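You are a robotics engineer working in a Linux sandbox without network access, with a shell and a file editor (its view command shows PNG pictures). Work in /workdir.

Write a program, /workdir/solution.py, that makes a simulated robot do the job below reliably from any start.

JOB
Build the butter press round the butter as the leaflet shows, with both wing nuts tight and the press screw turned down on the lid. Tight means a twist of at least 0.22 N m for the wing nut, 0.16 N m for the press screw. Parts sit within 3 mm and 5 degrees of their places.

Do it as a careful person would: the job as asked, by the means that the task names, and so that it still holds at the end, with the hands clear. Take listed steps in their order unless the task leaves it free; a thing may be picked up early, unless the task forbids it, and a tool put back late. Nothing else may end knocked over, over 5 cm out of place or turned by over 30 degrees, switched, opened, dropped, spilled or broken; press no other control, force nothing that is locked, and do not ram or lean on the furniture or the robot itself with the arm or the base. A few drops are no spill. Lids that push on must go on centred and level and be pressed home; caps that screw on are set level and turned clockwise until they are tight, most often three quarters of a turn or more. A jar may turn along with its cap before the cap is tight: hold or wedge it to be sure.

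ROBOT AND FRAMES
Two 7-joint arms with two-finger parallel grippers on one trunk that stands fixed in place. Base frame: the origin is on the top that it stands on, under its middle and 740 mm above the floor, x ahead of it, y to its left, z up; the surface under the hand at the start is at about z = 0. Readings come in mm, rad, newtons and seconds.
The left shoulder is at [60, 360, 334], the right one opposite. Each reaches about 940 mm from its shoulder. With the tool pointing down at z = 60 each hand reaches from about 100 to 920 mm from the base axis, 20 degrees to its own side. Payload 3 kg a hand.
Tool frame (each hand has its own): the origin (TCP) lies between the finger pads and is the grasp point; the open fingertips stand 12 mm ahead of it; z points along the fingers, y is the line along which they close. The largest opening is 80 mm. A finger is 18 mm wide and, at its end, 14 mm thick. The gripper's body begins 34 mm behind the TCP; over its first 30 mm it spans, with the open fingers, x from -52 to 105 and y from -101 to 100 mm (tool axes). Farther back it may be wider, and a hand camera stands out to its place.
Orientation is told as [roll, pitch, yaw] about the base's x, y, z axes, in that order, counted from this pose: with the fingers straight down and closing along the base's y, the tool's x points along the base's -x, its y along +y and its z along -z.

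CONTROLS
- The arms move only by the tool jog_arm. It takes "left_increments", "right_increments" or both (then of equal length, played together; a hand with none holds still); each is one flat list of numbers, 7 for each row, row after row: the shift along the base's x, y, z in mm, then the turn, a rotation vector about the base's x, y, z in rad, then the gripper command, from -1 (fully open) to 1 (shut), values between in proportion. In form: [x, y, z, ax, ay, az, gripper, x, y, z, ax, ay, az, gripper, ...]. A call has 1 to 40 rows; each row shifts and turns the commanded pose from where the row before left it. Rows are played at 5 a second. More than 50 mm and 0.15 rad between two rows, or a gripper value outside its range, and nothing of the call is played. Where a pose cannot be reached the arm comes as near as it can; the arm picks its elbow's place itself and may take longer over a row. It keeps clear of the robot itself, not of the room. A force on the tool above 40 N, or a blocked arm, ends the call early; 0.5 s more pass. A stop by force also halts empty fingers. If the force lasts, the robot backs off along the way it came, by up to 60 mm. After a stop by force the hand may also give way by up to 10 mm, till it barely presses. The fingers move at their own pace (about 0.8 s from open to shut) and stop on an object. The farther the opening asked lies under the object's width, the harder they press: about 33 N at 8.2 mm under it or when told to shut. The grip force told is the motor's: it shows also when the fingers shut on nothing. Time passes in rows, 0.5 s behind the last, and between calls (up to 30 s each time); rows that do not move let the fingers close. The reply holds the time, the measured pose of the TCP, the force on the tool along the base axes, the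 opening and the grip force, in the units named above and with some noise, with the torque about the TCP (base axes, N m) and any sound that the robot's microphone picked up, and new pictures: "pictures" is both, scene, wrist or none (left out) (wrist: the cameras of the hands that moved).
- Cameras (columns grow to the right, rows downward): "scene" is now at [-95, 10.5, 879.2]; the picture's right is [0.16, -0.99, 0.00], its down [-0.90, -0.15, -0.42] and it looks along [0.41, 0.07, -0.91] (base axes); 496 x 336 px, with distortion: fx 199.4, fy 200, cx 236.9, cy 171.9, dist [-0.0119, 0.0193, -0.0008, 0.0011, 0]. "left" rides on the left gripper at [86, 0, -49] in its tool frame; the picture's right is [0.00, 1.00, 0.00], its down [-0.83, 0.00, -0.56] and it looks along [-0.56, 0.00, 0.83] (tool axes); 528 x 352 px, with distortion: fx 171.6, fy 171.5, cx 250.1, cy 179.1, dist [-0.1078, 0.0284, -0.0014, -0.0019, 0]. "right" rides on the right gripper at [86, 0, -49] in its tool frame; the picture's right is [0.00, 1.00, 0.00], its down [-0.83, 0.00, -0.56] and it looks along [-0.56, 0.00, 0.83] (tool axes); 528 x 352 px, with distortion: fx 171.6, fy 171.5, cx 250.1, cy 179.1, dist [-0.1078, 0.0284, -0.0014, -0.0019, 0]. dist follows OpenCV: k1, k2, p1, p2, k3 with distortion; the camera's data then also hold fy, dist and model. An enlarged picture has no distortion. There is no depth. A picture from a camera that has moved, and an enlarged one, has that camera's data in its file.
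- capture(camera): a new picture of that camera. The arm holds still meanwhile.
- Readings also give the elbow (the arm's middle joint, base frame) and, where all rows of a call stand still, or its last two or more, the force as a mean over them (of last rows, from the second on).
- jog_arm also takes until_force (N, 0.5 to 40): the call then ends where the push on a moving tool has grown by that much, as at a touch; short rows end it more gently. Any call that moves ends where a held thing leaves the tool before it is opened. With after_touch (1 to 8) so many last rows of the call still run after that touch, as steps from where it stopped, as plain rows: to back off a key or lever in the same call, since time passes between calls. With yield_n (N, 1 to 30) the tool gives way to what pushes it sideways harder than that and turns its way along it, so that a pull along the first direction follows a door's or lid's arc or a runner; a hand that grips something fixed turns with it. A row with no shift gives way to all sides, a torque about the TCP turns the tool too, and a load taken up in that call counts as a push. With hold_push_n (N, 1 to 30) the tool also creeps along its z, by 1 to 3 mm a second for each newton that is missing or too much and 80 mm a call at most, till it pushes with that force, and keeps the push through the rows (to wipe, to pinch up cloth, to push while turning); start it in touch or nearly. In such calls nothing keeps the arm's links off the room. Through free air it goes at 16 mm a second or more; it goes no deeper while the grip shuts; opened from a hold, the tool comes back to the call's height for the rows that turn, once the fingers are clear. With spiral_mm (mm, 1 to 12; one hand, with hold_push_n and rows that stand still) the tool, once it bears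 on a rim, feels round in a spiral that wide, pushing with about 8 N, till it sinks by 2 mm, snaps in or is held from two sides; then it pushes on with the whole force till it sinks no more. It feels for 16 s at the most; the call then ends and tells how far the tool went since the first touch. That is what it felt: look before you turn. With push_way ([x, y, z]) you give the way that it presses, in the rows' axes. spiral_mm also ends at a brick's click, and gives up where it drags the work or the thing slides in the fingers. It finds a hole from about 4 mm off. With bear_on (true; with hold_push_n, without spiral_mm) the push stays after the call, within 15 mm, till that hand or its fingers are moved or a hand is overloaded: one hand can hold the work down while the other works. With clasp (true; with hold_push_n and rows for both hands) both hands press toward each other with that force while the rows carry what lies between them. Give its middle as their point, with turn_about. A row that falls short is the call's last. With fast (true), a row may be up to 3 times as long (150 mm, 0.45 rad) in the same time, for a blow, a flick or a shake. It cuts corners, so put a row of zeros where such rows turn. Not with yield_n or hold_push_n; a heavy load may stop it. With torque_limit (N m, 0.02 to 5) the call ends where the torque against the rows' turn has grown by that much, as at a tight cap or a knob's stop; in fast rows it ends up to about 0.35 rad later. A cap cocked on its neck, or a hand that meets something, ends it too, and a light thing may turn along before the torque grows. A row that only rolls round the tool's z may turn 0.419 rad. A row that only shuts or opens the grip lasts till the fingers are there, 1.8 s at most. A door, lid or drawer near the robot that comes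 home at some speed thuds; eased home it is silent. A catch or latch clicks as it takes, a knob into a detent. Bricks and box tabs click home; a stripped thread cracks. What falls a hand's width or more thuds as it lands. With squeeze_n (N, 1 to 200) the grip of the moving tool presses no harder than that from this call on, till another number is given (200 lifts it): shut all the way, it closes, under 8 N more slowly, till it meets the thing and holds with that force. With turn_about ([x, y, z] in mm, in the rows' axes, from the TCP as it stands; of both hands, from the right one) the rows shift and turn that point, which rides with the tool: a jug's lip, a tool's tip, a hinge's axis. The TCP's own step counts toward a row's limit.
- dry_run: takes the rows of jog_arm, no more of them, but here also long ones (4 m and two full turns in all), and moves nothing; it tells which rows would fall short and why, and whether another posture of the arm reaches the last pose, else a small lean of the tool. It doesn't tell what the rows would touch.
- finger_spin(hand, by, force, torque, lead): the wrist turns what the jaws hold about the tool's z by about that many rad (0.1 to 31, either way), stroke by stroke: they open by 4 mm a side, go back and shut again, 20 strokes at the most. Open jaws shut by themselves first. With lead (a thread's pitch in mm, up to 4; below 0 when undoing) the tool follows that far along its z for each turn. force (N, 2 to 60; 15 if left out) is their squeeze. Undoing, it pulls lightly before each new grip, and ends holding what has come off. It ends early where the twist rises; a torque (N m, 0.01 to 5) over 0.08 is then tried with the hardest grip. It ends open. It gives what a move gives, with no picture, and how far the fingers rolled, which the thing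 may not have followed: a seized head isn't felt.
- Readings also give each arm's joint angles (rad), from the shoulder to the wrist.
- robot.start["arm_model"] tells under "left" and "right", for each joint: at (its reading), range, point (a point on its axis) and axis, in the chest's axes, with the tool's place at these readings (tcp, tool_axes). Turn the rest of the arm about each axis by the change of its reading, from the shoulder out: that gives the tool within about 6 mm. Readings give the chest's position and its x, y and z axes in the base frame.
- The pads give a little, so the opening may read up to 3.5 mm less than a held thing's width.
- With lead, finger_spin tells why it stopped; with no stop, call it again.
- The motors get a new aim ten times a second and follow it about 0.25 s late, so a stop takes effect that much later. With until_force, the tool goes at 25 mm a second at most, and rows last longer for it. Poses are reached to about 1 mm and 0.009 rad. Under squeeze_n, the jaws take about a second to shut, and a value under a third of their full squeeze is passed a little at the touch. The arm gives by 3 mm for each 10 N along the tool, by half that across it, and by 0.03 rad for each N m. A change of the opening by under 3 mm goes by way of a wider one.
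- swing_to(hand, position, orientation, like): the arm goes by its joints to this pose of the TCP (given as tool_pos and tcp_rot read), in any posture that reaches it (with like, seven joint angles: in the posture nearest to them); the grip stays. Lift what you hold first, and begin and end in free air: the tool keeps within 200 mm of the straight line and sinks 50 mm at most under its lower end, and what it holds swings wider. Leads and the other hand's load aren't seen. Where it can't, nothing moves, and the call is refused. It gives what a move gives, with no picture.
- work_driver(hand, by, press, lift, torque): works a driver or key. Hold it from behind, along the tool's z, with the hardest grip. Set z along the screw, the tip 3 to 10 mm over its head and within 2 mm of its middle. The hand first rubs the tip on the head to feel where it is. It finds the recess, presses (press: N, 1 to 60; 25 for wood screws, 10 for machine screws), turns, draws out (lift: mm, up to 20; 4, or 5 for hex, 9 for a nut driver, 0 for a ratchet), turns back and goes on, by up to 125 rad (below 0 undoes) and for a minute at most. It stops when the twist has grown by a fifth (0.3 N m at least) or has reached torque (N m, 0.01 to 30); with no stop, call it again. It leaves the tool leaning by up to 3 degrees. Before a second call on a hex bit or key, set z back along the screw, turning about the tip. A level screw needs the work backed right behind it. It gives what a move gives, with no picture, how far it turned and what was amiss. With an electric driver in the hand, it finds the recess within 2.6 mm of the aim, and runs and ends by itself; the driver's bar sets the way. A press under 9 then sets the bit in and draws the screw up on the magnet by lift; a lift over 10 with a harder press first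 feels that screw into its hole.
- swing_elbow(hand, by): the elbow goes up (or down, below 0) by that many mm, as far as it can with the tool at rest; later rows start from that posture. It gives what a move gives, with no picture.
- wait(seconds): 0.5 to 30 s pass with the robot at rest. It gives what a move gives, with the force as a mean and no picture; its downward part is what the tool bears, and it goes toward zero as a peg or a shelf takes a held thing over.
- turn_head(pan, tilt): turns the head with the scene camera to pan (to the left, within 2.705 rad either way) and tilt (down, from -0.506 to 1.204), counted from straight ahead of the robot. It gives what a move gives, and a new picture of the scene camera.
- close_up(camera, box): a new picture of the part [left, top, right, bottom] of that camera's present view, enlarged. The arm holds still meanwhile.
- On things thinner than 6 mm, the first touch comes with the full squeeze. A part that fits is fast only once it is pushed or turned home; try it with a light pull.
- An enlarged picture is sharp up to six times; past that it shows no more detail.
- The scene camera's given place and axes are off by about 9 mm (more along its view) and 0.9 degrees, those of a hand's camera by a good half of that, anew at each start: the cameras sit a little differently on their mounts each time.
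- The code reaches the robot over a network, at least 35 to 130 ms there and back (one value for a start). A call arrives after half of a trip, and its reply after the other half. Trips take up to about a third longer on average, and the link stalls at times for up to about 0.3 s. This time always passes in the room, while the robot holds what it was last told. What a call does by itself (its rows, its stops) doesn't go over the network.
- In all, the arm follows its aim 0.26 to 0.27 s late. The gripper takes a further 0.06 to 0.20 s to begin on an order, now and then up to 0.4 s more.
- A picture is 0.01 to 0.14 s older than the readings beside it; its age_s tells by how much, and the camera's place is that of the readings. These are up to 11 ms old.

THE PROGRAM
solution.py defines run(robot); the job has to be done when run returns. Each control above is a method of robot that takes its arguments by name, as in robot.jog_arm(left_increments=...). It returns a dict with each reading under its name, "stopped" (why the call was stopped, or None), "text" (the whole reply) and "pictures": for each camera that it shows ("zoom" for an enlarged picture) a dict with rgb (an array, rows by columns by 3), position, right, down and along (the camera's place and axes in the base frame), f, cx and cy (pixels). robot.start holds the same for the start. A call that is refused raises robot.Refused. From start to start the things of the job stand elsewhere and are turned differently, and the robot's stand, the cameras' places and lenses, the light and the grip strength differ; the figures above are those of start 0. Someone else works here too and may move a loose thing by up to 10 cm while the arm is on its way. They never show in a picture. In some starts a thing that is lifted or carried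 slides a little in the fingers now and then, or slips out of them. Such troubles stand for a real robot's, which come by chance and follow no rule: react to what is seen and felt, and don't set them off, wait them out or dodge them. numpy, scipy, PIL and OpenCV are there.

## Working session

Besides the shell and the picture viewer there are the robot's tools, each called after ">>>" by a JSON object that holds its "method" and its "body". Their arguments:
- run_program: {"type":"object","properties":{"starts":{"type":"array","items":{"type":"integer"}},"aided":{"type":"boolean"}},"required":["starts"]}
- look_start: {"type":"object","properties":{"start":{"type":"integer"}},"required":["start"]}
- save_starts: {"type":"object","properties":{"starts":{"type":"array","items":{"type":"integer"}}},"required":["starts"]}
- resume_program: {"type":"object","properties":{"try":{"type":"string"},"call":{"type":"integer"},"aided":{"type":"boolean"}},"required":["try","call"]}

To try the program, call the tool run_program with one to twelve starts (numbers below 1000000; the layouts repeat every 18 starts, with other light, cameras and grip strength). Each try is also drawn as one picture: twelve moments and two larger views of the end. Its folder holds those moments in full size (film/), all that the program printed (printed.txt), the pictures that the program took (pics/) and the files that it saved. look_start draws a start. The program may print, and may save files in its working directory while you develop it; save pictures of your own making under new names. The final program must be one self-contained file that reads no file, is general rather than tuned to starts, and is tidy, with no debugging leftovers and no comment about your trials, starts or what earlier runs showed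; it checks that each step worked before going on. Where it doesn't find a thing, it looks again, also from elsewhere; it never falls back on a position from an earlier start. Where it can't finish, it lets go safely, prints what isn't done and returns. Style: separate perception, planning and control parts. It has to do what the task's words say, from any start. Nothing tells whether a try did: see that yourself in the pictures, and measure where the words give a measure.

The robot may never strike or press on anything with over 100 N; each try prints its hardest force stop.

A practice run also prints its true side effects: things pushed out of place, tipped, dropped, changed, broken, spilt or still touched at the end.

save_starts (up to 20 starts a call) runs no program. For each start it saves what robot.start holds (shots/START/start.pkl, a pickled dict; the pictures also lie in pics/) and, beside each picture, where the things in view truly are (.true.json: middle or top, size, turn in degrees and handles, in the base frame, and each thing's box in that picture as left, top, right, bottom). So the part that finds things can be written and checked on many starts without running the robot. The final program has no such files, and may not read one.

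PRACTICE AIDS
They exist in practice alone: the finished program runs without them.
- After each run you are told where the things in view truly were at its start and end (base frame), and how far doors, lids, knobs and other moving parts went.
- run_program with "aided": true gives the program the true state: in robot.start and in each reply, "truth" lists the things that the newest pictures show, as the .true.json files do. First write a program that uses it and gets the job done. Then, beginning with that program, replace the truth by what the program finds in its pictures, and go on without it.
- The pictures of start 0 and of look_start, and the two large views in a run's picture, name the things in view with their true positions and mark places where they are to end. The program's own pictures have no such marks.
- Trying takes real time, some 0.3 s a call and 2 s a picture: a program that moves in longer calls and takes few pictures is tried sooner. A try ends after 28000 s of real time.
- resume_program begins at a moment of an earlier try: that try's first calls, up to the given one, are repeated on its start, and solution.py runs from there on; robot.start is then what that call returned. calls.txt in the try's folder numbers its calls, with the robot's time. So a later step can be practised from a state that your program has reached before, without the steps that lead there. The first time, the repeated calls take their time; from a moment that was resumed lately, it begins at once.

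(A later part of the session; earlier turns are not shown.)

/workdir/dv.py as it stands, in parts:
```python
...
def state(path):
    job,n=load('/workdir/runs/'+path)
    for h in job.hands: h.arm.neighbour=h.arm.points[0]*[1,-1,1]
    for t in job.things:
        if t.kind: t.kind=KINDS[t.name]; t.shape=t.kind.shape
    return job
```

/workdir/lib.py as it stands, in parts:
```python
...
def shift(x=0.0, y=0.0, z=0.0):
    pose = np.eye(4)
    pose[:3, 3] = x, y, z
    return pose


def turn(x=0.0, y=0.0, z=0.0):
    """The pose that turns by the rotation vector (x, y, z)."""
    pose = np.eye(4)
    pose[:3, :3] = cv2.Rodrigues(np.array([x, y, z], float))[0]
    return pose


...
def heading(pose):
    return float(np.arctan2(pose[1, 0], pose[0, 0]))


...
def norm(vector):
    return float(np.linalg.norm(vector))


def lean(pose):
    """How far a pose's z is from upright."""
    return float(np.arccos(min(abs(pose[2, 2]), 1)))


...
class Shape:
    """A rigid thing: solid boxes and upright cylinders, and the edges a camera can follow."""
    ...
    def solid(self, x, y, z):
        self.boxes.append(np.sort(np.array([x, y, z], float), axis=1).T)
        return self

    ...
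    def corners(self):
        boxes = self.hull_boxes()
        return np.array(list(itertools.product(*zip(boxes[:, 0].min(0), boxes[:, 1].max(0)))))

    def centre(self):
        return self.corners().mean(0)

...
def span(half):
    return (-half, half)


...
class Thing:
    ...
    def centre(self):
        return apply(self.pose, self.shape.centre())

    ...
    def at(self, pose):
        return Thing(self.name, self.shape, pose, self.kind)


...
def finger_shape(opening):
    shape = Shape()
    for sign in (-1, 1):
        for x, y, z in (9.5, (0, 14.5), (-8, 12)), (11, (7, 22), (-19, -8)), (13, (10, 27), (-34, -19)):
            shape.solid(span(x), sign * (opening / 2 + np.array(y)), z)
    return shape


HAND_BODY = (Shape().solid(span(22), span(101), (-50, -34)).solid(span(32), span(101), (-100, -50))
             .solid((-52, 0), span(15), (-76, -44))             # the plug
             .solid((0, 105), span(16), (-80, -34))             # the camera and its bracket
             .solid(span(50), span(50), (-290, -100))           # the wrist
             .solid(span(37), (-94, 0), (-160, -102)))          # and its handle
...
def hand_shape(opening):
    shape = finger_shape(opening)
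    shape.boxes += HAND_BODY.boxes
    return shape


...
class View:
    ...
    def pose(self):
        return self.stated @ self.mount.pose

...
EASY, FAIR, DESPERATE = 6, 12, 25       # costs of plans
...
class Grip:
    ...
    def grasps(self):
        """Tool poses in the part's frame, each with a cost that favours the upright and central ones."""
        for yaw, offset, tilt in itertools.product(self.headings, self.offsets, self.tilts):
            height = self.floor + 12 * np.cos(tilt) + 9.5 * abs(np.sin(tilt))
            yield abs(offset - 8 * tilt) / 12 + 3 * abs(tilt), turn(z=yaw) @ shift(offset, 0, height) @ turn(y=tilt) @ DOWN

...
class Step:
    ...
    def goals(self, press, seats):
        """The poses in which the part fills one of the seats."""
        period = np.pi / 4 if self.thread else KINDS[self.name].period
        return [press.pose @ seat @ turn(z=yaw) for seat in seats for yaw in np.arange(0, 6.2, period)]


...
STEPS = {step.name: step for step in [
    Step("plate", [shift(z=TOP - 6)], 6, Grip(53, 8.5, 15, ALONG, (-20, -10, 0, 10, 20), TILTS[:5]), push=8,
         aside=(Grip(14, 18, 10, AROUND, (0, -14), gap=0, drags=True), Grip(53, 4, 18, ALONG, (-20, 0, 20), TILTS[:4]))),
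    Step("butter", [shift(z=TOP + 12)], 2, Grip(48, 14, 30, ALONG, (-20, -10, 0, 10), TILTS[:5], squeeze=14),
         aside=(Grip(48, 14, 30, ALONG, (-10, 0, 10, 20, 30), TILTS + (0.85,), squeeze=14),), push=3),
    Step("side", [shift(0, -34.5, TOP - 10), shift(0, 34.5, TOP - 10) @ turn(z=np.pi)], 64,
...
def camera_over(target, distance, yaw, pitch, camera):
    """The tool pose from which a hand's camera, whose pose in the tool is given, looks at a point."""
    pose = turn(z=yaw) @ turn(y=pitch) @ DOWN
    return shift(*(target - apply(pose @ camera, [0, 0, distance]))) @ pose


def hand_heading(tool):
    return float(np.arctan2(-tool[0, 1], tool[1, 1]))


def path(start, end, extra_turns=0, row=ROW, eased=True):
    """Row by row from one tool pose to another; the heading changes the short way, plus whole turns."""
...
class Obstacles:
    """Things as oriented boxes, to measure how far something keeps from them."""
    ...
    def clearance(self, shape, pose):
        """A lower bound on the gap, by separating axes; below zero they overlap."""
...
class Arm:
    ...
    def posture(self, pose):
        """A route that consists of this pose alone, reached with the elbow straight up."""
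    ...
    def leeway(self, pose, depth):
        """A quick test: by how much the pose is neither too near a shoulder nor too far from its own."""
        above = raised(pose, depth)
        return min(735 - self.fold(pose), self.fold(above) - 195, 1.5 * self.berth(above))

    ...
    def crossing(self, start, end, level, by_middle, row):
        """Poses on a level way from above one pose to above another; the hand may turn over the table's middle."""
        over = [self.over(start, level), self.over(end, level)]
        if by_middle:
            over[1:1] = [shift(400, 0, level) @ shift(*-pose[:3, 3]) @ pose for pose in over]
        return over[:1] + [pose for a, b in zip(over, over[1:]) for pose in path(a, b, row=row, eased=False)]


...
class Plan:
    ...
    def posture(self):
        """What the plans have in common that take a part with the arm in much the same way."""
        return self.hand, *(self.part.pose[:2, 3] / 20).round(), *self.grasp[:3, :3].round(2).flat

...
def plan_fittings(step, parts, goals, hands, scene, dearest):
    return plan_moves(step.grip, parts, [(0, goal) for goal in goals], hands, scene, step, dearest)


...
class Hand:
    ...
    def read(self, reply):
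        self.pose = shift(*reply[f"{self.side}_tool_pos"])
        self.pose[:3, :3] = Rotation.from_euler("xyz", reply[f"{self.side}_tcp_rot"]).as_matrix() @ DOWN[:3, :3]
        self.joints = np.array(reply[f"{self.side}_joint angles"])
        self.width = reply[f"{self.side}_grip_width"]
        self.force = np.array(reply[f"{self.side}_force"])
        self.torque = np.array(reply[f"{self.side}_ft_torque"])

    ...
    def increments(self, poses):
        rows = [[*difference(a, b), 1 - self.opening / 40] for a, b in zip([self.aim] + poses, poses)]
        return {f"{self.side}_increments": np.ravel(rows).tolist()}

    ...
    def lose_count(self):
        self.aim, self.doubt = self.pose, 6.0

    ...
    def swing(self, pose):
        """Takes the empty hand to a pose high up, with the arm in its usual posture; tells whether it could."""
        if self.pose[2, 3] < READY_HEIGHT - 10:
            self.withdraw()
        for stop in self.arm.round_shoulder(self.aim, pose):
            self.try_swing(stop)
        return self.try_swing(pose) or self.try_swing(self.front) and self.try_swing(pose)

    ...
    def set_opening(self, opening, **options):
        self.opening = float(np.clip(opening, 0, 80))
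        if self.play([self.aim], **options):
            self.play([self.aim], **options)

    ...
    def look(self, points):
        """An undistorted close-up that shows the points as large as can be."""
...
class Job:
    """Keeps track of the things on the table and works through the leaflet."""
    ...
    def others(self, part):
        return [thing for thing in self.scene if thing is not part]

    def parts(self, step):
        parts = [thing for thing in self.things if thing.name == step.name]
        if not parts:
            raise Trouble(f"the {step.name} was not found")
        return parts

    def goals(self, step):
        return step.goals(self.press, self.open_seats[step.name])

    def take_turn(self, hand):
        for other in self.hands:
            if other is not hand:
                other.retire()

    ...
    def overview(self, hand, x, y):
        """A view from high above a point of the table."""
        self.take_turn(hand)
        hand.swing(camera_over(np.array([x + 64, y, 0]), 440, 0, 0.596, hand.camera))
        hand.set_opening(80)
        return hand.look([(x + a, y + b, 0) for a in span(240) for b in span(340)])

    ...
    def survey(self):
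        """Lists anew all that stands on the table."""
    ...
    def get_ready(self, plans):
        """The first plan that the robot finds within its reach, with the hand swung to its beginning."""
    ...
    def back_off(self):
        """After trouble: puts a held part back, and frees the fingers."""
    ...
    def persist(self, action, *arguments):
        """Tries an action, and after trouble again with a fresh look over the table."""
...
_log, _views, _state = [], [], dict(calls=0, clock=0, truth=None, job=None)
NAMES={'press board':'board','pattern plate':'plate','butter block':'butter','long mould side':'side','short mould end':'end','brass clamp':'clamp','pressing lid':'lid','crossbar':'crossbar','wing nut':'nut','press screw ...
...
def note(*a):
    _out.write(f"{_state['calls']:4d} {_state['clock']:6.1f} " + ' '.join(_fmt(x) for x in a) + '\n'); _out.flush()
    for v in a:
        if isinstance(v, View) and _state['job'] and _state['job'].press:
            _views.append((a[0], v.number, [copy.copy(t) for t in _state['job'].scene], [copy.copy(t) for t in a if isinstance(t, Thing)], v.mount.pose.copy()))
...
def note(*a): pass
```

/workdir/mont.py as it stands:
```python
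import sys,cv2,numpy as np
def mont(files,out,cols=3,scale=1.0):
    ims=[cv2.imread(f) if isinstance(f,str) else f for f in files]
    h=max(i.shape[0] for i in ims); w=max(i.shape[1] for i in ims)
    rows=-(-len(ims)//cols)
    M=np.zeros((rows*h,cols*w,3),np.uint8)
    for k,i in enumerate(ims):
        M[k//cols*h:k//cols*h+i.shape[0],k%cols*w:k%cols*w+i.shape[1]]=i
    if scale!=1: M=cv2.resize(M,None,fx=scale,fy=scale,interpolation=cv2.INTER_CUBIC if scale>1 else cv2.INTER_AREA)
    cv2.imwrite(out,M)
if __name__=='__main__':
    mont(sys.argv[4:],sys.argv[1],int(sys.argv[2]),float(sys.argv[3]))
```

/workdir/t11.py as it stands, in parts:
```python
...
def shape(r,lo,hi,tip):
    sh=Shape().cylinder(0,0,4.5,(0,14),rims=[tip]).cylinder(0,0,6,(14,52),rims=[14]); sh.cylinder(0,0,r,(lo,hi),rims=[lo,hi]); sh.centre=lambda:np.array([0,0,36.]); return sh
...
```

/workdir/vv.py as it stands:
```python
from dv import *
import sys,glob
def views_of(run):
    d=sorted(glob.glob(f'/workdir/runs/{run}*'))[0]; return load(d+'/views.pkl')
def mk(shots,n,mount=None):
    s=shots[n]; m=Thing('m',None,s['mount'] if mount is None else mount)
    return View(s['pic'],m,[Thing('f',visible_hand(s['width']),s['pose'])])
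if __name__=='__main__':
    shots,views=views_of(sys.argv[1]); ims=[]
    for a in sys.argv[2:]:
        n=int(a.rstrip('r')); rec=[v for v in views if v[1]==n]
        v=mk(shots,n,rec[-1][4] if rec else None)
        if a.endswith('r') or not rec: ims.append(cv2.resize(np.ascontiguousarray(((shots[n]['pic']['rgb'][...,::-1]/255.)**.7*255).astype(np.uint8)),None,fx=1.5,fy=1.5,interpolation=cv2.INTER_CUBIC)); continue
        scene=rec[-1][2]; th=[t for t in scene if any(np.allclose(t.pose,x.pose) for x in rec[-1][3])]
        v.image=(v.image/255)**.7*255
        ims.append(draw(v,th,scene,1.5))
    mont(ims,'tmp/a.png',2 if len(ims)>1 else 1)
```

View /workdir/tmp/a.png

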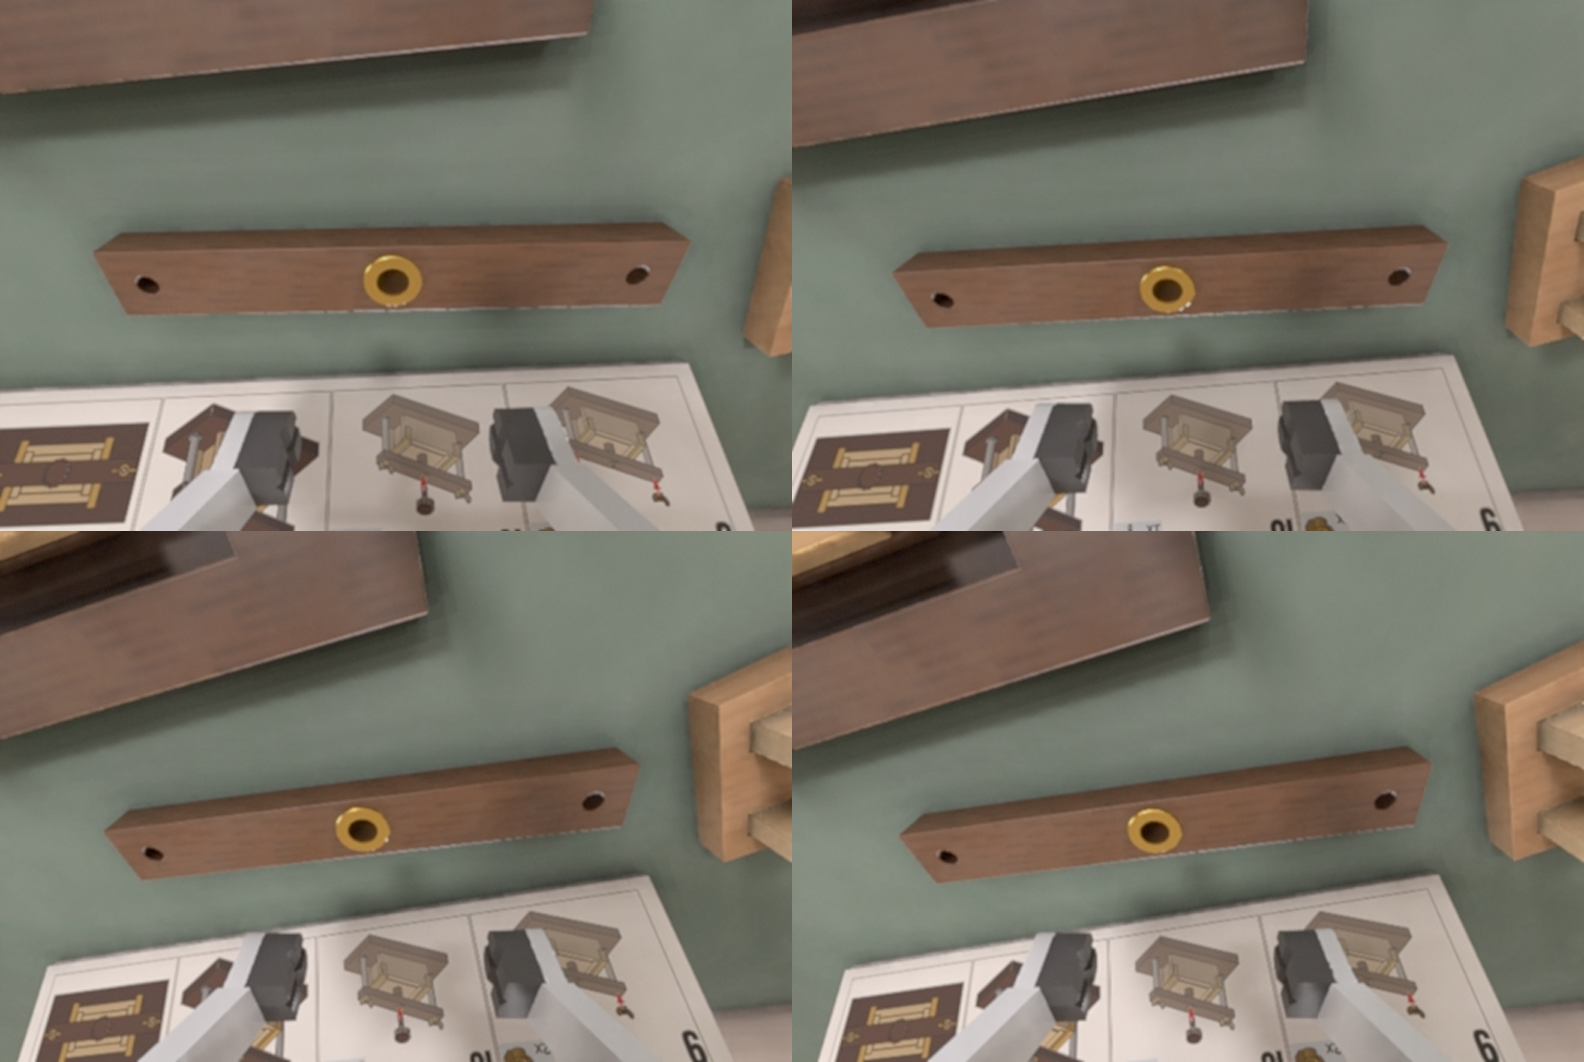

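```bash
cd /workdir && ./py vv.py 030_start124 213 232 232r 241r
```

```text
(no output)
```

View /workdir/tmp/a.png

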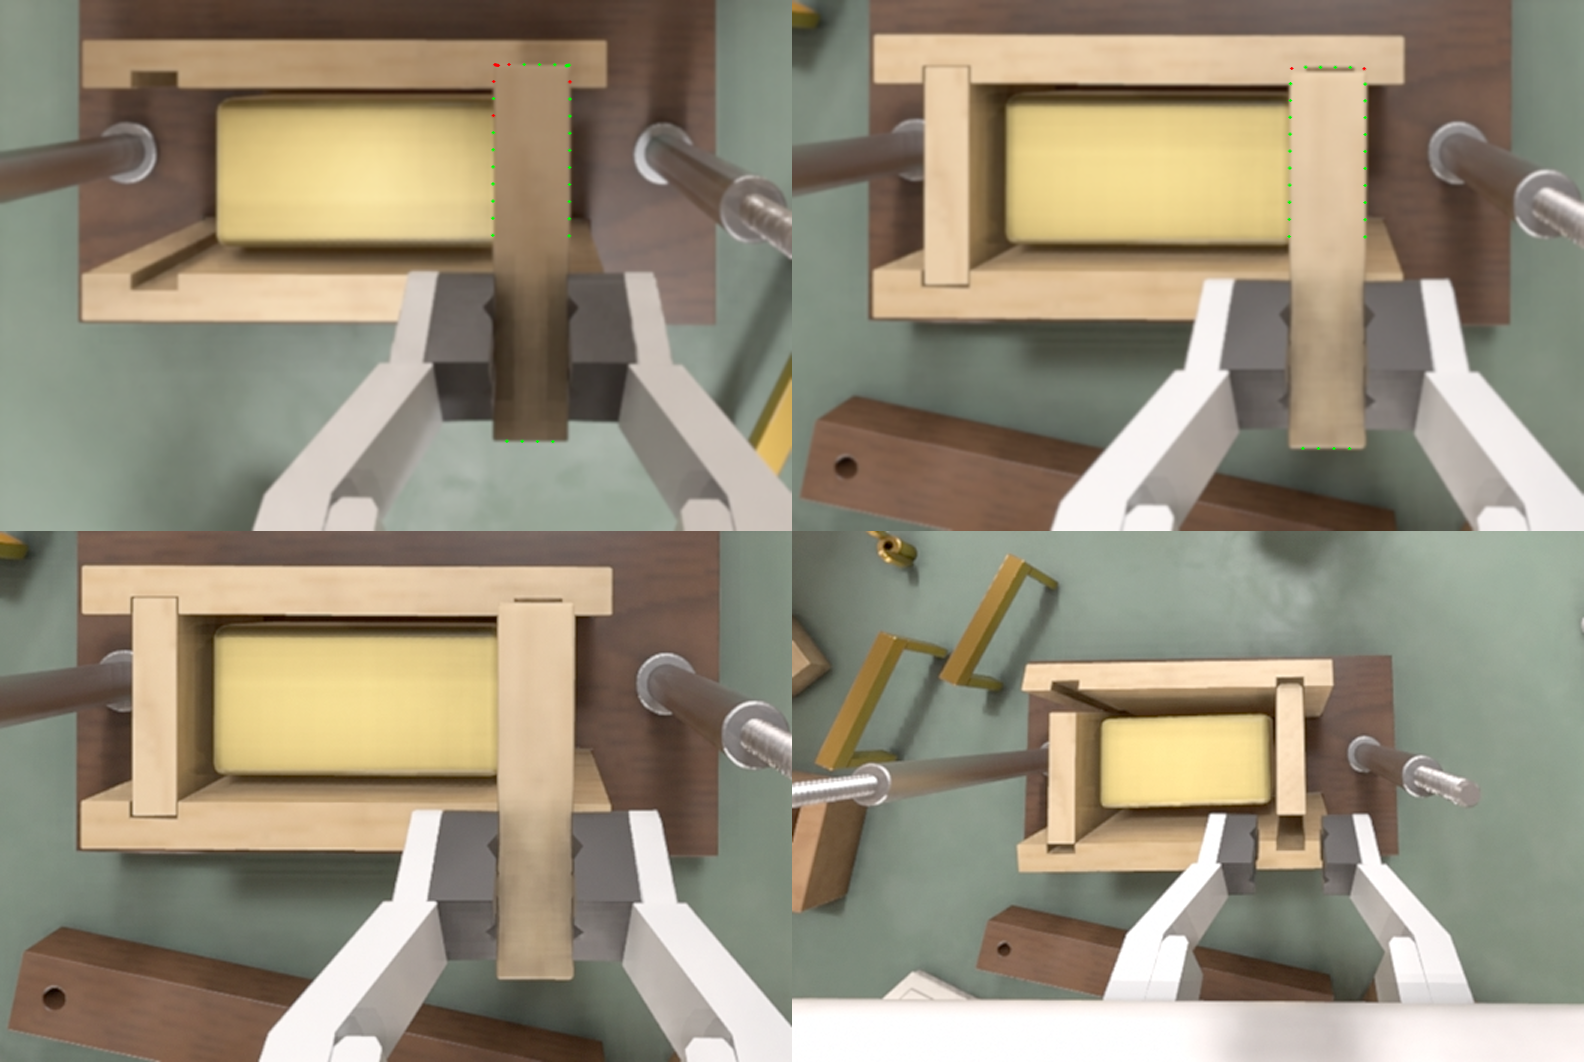

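```bash
cd /workdir && ./lg 030_start114 0 9999 200 | grep -E "TROUBLE|nut" | tail -22; ls runs/030_start114/*.pkl | tr '\n' ' '; grep -n "" runs/030_start114/log.txt | grep -E "refound|found" | tail -5 | cut -c1-150
```

```text
  75  185.4 TROUBLE the crossbar is not where it was [[434.0 37.7 102.3] [-60.4 -880.2 419.8]]
  94  223.1   still 0.73 <nut [139.7 -167.1 -0.00] 52.8 err [-0.30 0.92 0.25] -0.2 t0>
  94  223.1   still 0.76 <nut [388.7 -337.6 -0.00] 86.6 err [-1.29 -0.57 0.25] -0.4 t0>
 308  649.5 plan nut right fit 0.47 [0.00 0.00 13.5] 0.00 0.16 [284.3 -57.8]
 310  652.4 close look 0.86 [0.30 -0.14] <nut [389.0 -337.7 -0.00] 86.7 err [-1.00 -0.71 0.25] -0.3 t0> v310
 313  657.5 TROUBLE the fingers did not get the nut [[-60.2 880.0 420.0] [389.2 -338.2 13.7]]
 328  686.3   still 0.73 <nut [138.3 -166.8 -0.00] 51.6 err [-1.70 1.15 0.25] -1.4 t0>
 328  686.3   still 0.00 <nut [389.0 -337.7 -0.00] 86.7 err [-73.0 -10.7 0.25] -14.3 t0>
 328  686.3 refound nut <nut [461.0 -327.1 0.00] 100.3 err [-0.97 -0.13 0.25] -0.7 t0>
 330  691.7 plan nut left fit 1.17 [0.00 0.00 13.5] 0.00 0.26 [331.8 153.0]
 332  695.8 close look 0.86 [1.02 -0.13] <nut [139.3 -167.0 -0.00] 52.9 err [-0.68 1.02 0.25] -0.1 t0> v332
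 338  708.2 sight 0.82 [0.16 -0.88] [0.08 -0.62 -0.00](-0 -0 -1) v338 <nut [331.5 152.4 167.0] 122.2 err [-0.48 -0.61 0.26] 0.2 t0>
 413  858.4 verify 0.64 [0.39 -0.04 -0.59](5 3 4) v413 <nut [331.9 152.5 145.4] 122.6 err [-0.02 -0.50 -0.34] 24.6 t0> <board [308.2 46.7 0.00] 77.4 err [-0.77 -0.29 -0.00] -0.6 t0>
 413  858.4 TROUBLE no hand can bring the nut to its place [[332.4 152.6 228.2] [-60.1 -879.6 420.3]]
 432  902.0   still 0.73 <nut [461.1 -327.4 0.00] 101.0 err [-0.90 -0.40 0.25] 0.0 t0>
 432  902.0 TROUBLE no hand can bring the nut to its place [[444.7 360.2 351.3] [-60.3 -880.0 420.4]]
 448  940.7   still 0.75 <nut [461.5 -327.3 0.00] 101.2 err [-0.53 -0.29 0.25] 0.2 t0>
 448  940.7 TROUBLE no hand can bring the nut to its place [[444.4 360.2 350.8] [-60.4 -879.6 420.0]]
 464  979.5   still 0.75 <nut [461.4 -327.1 0.00] 101.2 err [-0.57 -0.14 0.25] 0.2 t0>
 464  979.5 TROUBLE no hand can bring the nut to its place [[444.1 359.8 351.0] [-61.0 -880.0 419.9]]
 480 1018.4   still 0.72 <nut [461.1 -327.3 -0.00] 101.8 err [-0.92 -0.32 0.25] 0.8 t0>
 480 1018.4 TROUBLE no hand can bring the nut to its place [[444.3 360.1 351.7] [-59.1 -880.4 419.6]]
runs/030_start114/state109.pkl runs/030_start114/state126.pkl runs/030_start114/state145.pkl runs/030_start114/state165.pkl runs/030_start114/state186.pkl runs/030_start114/state204.pkl runs/030_start114/state227.pkl runs/030_start114/state261.pkl runs/030_start114/state282.pkl runs/030_start114/state305.pkl runs/030_start114/state37.pkl runs/030_start114/state413.pkl runs/030_start114/views.pkl 37:  37   73.0 found clamp <clamp [248.6 -164.6 -0.00] 89.1 err [-1.41 -0.59 -0.00] -0.9 t0>
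40:  37   73.0 found nut <nut [138.6 -166.6 -0.00] 51.3 err [-1.37 1.43 0.25] -1.7 t0>
43:  37   73.0 found nut <nut [389.0 -337.7 -0.00] 86.9 err [-1.02 -0.67 0.25] -0.1 t0>
74:  94  223.1 refound crossbar <crossbar [452.0 48.4 -0.00] 82.5 err [0.02 -0.61 -1.00] -0.5 t0>
174: 328  686.3 refound nut <nut [461.0 -327.1 0.00] 100.3 err [-0.97 -0.13 0.25] -0.7 t0>
```

```bash
cd /workdir && cat > tmp/p1.py <<'E'
from dv import *
job=state('030_start114/state413.pkl'); step=STEPS['nut']; part=job.parts(step)[0]
for t in job.things:
    if t.centre()[1]<-150: print('  ',t.name,t.centre().round(), (t.shape.corners().max(0)-t.shape.corners().min(0)).round(), np.degrees(heading(t.pose)).round())
hand=job.right
for grip in (step.grip,)+step.aside:
  for cost,g in grip.grasps():
    pick=part.pose@g
    print(round(lean(g),2),round(np.degrees(hand_heading(pick))),[(t.name,round(Obstacles([t]).clearance(HAND_BODY,pick)),round(Obstacles([t]).clearance(finger_shape(grip.opening),pick))) for t in job.others(part) if Obstacles([t]).clearance(hand_shape(grip.opening),pick)<5])
E
./py tmp/p1.py; ./py vv.py 030_start114 425r
```

```text
   leaflet [ 514. -515.  121.] [ 60. 170. 300.] 1.0
   block [ 444. -204.   12.] [170.  86.  24.] 85.0
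   screw [ 439. -262.   43.] [41. 41. 70.] -95.0
   nut [ 461. -327.   11.] [40. 18. 22.] 100.0
   clutter [ 121. -565.   50.] [ 58.  42. 100.] 90.0
   clutter [ 228. -497.   50.] [ 98.  98. 100.] 11.0
   clutter [ 299. -583.   50.] [ 26.  30. 100.] 90.0
0.0 100 [('leaflet', -2, 85), ('screw', -9, 30)]
0.0 -80 [('screw', -31, 30)]
0.0 100 [('leaflet', -2, 85), ('screw', -9, 30)]
0.15 100 [('leaflet', 4, 88), ('screw', -19, 28)]
0.3 100 [('screw', -19, 28)]
0.45 100 [('screw', -20, 30)]
0.6 100 [('block', 0, 8), ('screw', -31, 33)]
0.75 100 [('block', -10, 5), ('screw', -37, 32)]
0.85 100 [('block', -17, 3), ('screw', -37, 31)]
0.0 -80 [('screw', -31, 30)]
0.15 -80 [('screw', -22, 37)]
0.3 -80 [('leaflet', -3, 76), ('screw', -13, 42)]
0.45 -80 [('leaflet', -31, 72), ('screw', -3, 46)]
0.6 -80 [('leaflet', -52, 68)]
0.75 -80 [('leaflet', -68, 65)]
0.85 -80 [('leaflet', -76, 64)]
0.0 10 [('leaflet', 0, 47), ('block', 26, -8), ('screw', -13, 6)]
0.15 10 [('leaflet', 0, 48), ('block', 24, -8), ('screw', -13, 6)]
0.3 10 [('leaflet', 2, 48), ('block', 20, -8), ('screw', -12, 6)]
0.45 10 [('leaflet', 3, 49), ('block', 16, -9), ('screw', -11, 6)]
0.6 10 [('leaflet', 4, 49), ('block', 11, -9), ('screw', -10, 7)]
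0.75 10 [('wall', 0, 197), ('block', 5, -9), ('screw', -3, 11)]
0.85 10 [('wall', -17, 195), ('block', 1, -9), ('screw', 1, 11)]
0.0 -170 [('leaflet', 0, 47), ('block', 26, -8), ('screw', -13, 6)]
0.15 -170 [('leaflet', 0, 46), ('block', 24, -8), ('screw', -16, 6)]
0.3 -170 [('leaflet', -1, 46), ('block', 20, -9), ('screw', -18, 6)]
0.45 -170 [('leaflet', -2, 45), ('block', 16, -9), ('screw', -19, 6)]
0.6 -170 [('leaflet', -2, 44), ('block', 11, -9), ('screw', -19, 6)]
0.75 -170 [('leaflet', -3, 44), ('block', 5, -9), ('screw', -17, 6)]
0.85 -170 [('leaflet', -3, 44), ('block', 1, -9), ('screw', -16, 6)]Traceback (most recent call last):
  File "/workdir/vv.py", line 12, in <module>
    v=mk(shots,n,rec[-1][4] if rec else None)
  File "/workdir/vv.py", line 6, in mk
    s=shots[n]; m=Thing('m',None,s['mount'] if mount is None else mount)
      ~~~~~^^^
KeyError: 425
```

```bash
cd /workdir && cat ed.py build.py; ls runs | wc -l; ls runs/*/views.pkl | wc -l; ls runs/*/views.pkl | sed 's/runs.//; s/.views.pkl//' | tr '\n' ' '; du -sh runs; df -h /workdir | tail -1; cat t2.py scenes.py
```

```text
def _f(f): return f if '/' in f else '/workdir/src/'+f+('' if f.endswith('.py') else '.py')
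def sub(f,a,b):
    f=_f(f); s=open(f).read(); assert s.count(a)==1,(f,a[:60],s.count(a)); open(f,'w').write(s.replace(a,b))
def between(f,a,b,new):
    f=_f(f); s=open(f).read(); assert s.count(a)==1,(f,a[:60],s.count(a)); i=s.index(a); j=len(s) if b is None else s.index(b,i+1)
    open(f,'w').write(s[:i]+new+s[j:])
import glob,sys,re
def text(files): return ''.join(open(f).read() for f in files)
src=text(sorted(glob.glob('/workdir/src/[a-y]_*.py')))
dev=open('/workdir/dev.py').read()
open('/workdir/lib.py','w').write(src+dev+'\ndef note(*a): pass\n')
if len(sys.argv)>1:
    if sys.argv[1]=='final': out=''.join(l for l in src.splitlines(True) if not l.rstrip().endswith('# DEBUG'))
    else:
        out=src+dev
        if len(sys.argv)>2 and sys.argv[2]!='-': out=out.replace('RESUME = None','RESUME = %r'%('/workdir/runs/'+sys.argv[2]))
        out+=text(sys.argv[3:])
    open('/workdir/solution.py','w').write(out)
83
65
008_start8 009_start8 010_start5 011_start5 013_start5 014_start5 015_start1 015_start12 016_start1 017_start1 017_start2 017_start4 018_start1 018_start10 018_start11 018_start15 018_start9 019_start15 020_start15 021_start15 022_start15 023_start1 023_start15 023_start16 023_start3 023_start7 024_start15 024_start16 024_start3 024_start7 025_start100 025_start101 025_start102 025_start103 025_start104 025_start105 025_start106 025_start107 025_start108 025_start109 025_start110 025_start111 026_start7 027_start109 027_start112 027_start113 027_start114 027_start115 027_start116 027_start117 027_start119 027_start120 027_start122 027_start123 027_start129 028_start14 029_start14 030_start110 030_start114 030_start119 030_start120 030_start122 030_start123 030_start124 030_start125 2.3G	runs
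/dev/vda        252G  3.7G   78G   5% /
from scenes import *
import sys
np.set_printoptions(precision=0,suppress=True,linewidth=200)
def show(tag,p,t0):
    print(f'  {tag} {p.part.name} {p.part.pose[:2,3]}->{p.goal[:2,3]} {p.hand.side[0]} c{p.cost:.1f} off{np.hypot(*p.grasp[:2,3]):.0f} tilt{lean(p.grasp):.2f} w{p.grip.width} room{p.route.room:.2f} n{len(p.route.poses)} {time.time()-t0:.0f}s',flush=True)
for s in map(int,sys.argv[1:]):
    scene=scene_of(s); hands=hands_of(s); B=scene[0]; print('start',s); T0=time.time()
    for n,step in STEPS.items():
        if n=='butter':
            bs=STEPS['crossbar']; bar=[t for t in scene if t.name=='crossbar'][0]; goals=bs.goals(B,bs.seats); later=[Thing('mould',MOULD,B.pose)]
            for _ in range(3):
                t0=time.time()
                if next(plan_fittings(bs,[bar],goals,hands,scene+later,EASY),None): break
                p=next(plan_detours(bs,bar,goals,hands,scene,later),None) or (None if _ else next(plan_detours(bs,bar,goals,hands,scene),None))
                if not p: print('  NO PARK'); break
                show('drag' if p.grip.drags else 'CARRY',p,t0); bar.pose=p.goal
        seats=list(step.seats); tries=0
        while seats:
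            t0=time.time(); parts=[t for t in scene if t.name==n]; goals=step.goals(B,seats)
            p=next(plan_fittings(step,parts,goals,hands,scene,FAIR),None)
            if not p and tries<3:
                tries+=1
                q=next((q for x in parts for q in plan_detours(step,x,goals,hands,scene)),None)
                if q: show('drag' if q.grip.drags else 'CARRY',q,t0); q.part.pose=q.goal; continue
            p=p or next(plan_fittings(step,parts,goals,hands,scene,DESPERATE),None)
            if not p: print('  NONE',n,[t.pose[:2,3] for t in parts],int(time.time()-t0)); part,goal=parts[0],goals[0]
            else:
                part,goal=p.part,p.goal
                if p.cost>7 or time.time()-t0>8: show('fit',p,t0)
            scene.remove(part); B.shape=B.shape.joined(part.shape,inverse(B.pose)@goal)
            seats.pop(int(np.argmin([norm((B.pose@x-goal)[:3,3]) for x in seats])))
    print('  total',int(time.time()-T0))
from t3 import *
def scene_of(s):
    T=truth_scene(s); th=truth_things(T); N=lambda n:[t for t in th if t.name==n]
    for t in th:
        if t.name=='side': pass
    a,b=N('side'); mid=(a.pose[:3,3]+b.pose[:3,3])/2
    if not N('rack'): th.append(Thing('rack',KINDS['rack'].shape,shift(*mid[:2])@turn(z=heading(a.pose)),KINDS['rack']))
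    e=min(N('end'),key=lambda t:t.pose[1,3])
    if not N('block'): th.append(Thing('block',KINDS['block'].shape,shift(*e.pose[:2,3])@turn(z=heading(e.pose)),KINDS['block']))
    th.append(Thing('dish',DISH,N('butter')[0].pose))
    L=[t for t in T if t['name']=='leaflet'] or [dict(centre=[638,70],yaw=-90)]
    th.append(Thing('leaflet',Shape().solid((0,60),span(212),(0,300)),shift(*L[0]['centre'][:2])@turn(z=np.radians(L[0]['yaw']+90))@shift(-97.5)@turn(y=LEAFLET_LEAN)))
    old=pickle.load(open('/workdir/tmp/scene3.pkl','rb'))[0]
    th+=[t for t in old if not t.kind and t.name!='dish' and t.pose[1,3]<-430 and not(t.pose[0,3]<140 and t.pose[1,3]>-440)]
    th.sort(key=lambda t:t.name!='board')
    return th+[TRUNK,WALL]
class H:
    def __init__(s,side,st):
        s.side=side; s.arm=Arm(st['arm_model'][side],np.array(st['chest position'])); s.sign=1 if side=='left' else -1

def hands_of(s):
    st=pickle.load(open(f'/workdir/shots/{s}/start.pkl','rb')); return [H(h,st) for h in('left','right')]
```

```bash
cd /workdir && cat > x10.py <<'E'

def _inspect(self, point, radius):
    hand = self.left if point[1] > 40 else self.right
    self.take_turn(hand)
    views, eyes = [], []
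    cands = [camera_over(point, 430, 0, 0.596, hand.camera)] + [camera_over(point, 460, hand.sign * yaw, 0.03, hand.camera) for yaw in (1.2, -1.2, 0, 2.2, -2.2, 0.6, -0.6)]
    for pose in cands:
        eye = (pose @ hand.camera)[:3, 3]
        if len(views) < 3 and all(norm(eye - e) > 200 for e in eyes) and hand.arm.leeway(pose, 0) > 0 and hand.arm.posture(pose).room > 0 and hand.swing(pose):
            hand.set_opening(80)
            views.append(hand.look([point + [a, b, c] for a in span(radius) for b in span(radius) for c in (-10, 30)])); eyes.append(eye)
    return views
def _work(self):
    rng = np.random.default_rng()
    self.persist(self.calibrate); self.survey()
    order = ['plate', 'side', 'side', 'end', 'end', 'clamp', 'clamp', 'lid', 'nut', 'nut', 'screw', 'crossbar', 'butter']
    for name in order:
        step = STEPS[name]
        try:
            plan = self.get_ready(plan_fittings(step, self.parts(step), self.goals(step), self.hands, self.scene, FAIR))
            if not plan: note('noplan', name); continue
            hand = plan.hand
            self.pick(plan)
            way = path(hand.aim, plan.crossing[0]) + plan.crossing[1:]
            k = int(rng.uniform(0.15, 0.7) * len(way))
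            rows = np.reshape(hand.increments(way[:k + 3])[f'{hand.side}_increments'], (-1, 7))[:40]
            rows[k:, 6] = 1 - min(plan.grip.width + 8, 80) / 40
            hand.read(hand.robot.jog_arm(**{f'{hand.side}_increments': rows.ravel().tolist()})); hand.lose_count()
            hand.opening = min(plan.grip.width + 8, 80); plan.held = None; at = hand.pose[:3, 3].copy()
            hand.robot.wait(seconds=2)
            self.things.remove(plan.part)
            v0 = self.overview(hand, float(np.clip(at[0], 280, 400)), float(np.clip(at[1], -300, 400)))
            known = [t.centre() for t in self.things if t.name in (name, name + '!')]
            c = [t for t in _state['truth'] if NAMES.get(t['name']) == name and all(norm(np.array(t['centre']) - x) > 12 for x in known)]
            if not c: note('lost', name, at); continue
            t = c[0]; p = np.array(t['centre'])
            self.things.append(Thing(name + '!', Shape().solid(*[span(s / 2) for s in t['size']]), shift(*p) @ turn(z=np.radians(t['yaw']))))
            views = _inspect(self, p + np.r_[rng.normal(0, 10, 2), 0], max(t['size']) / 2 + 45)
            note('DROP', name, at, plan.part.pose[:3, 3], t['centre'], t['size'], t['yaw'], t['tilt'], v0, *views)
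        except Trouble as e:
            note('TROUBLE', name, str(e)); self.back_off()
Job.work = _work
E
python build.py dev - x10.py
```

```text
(no output)
```

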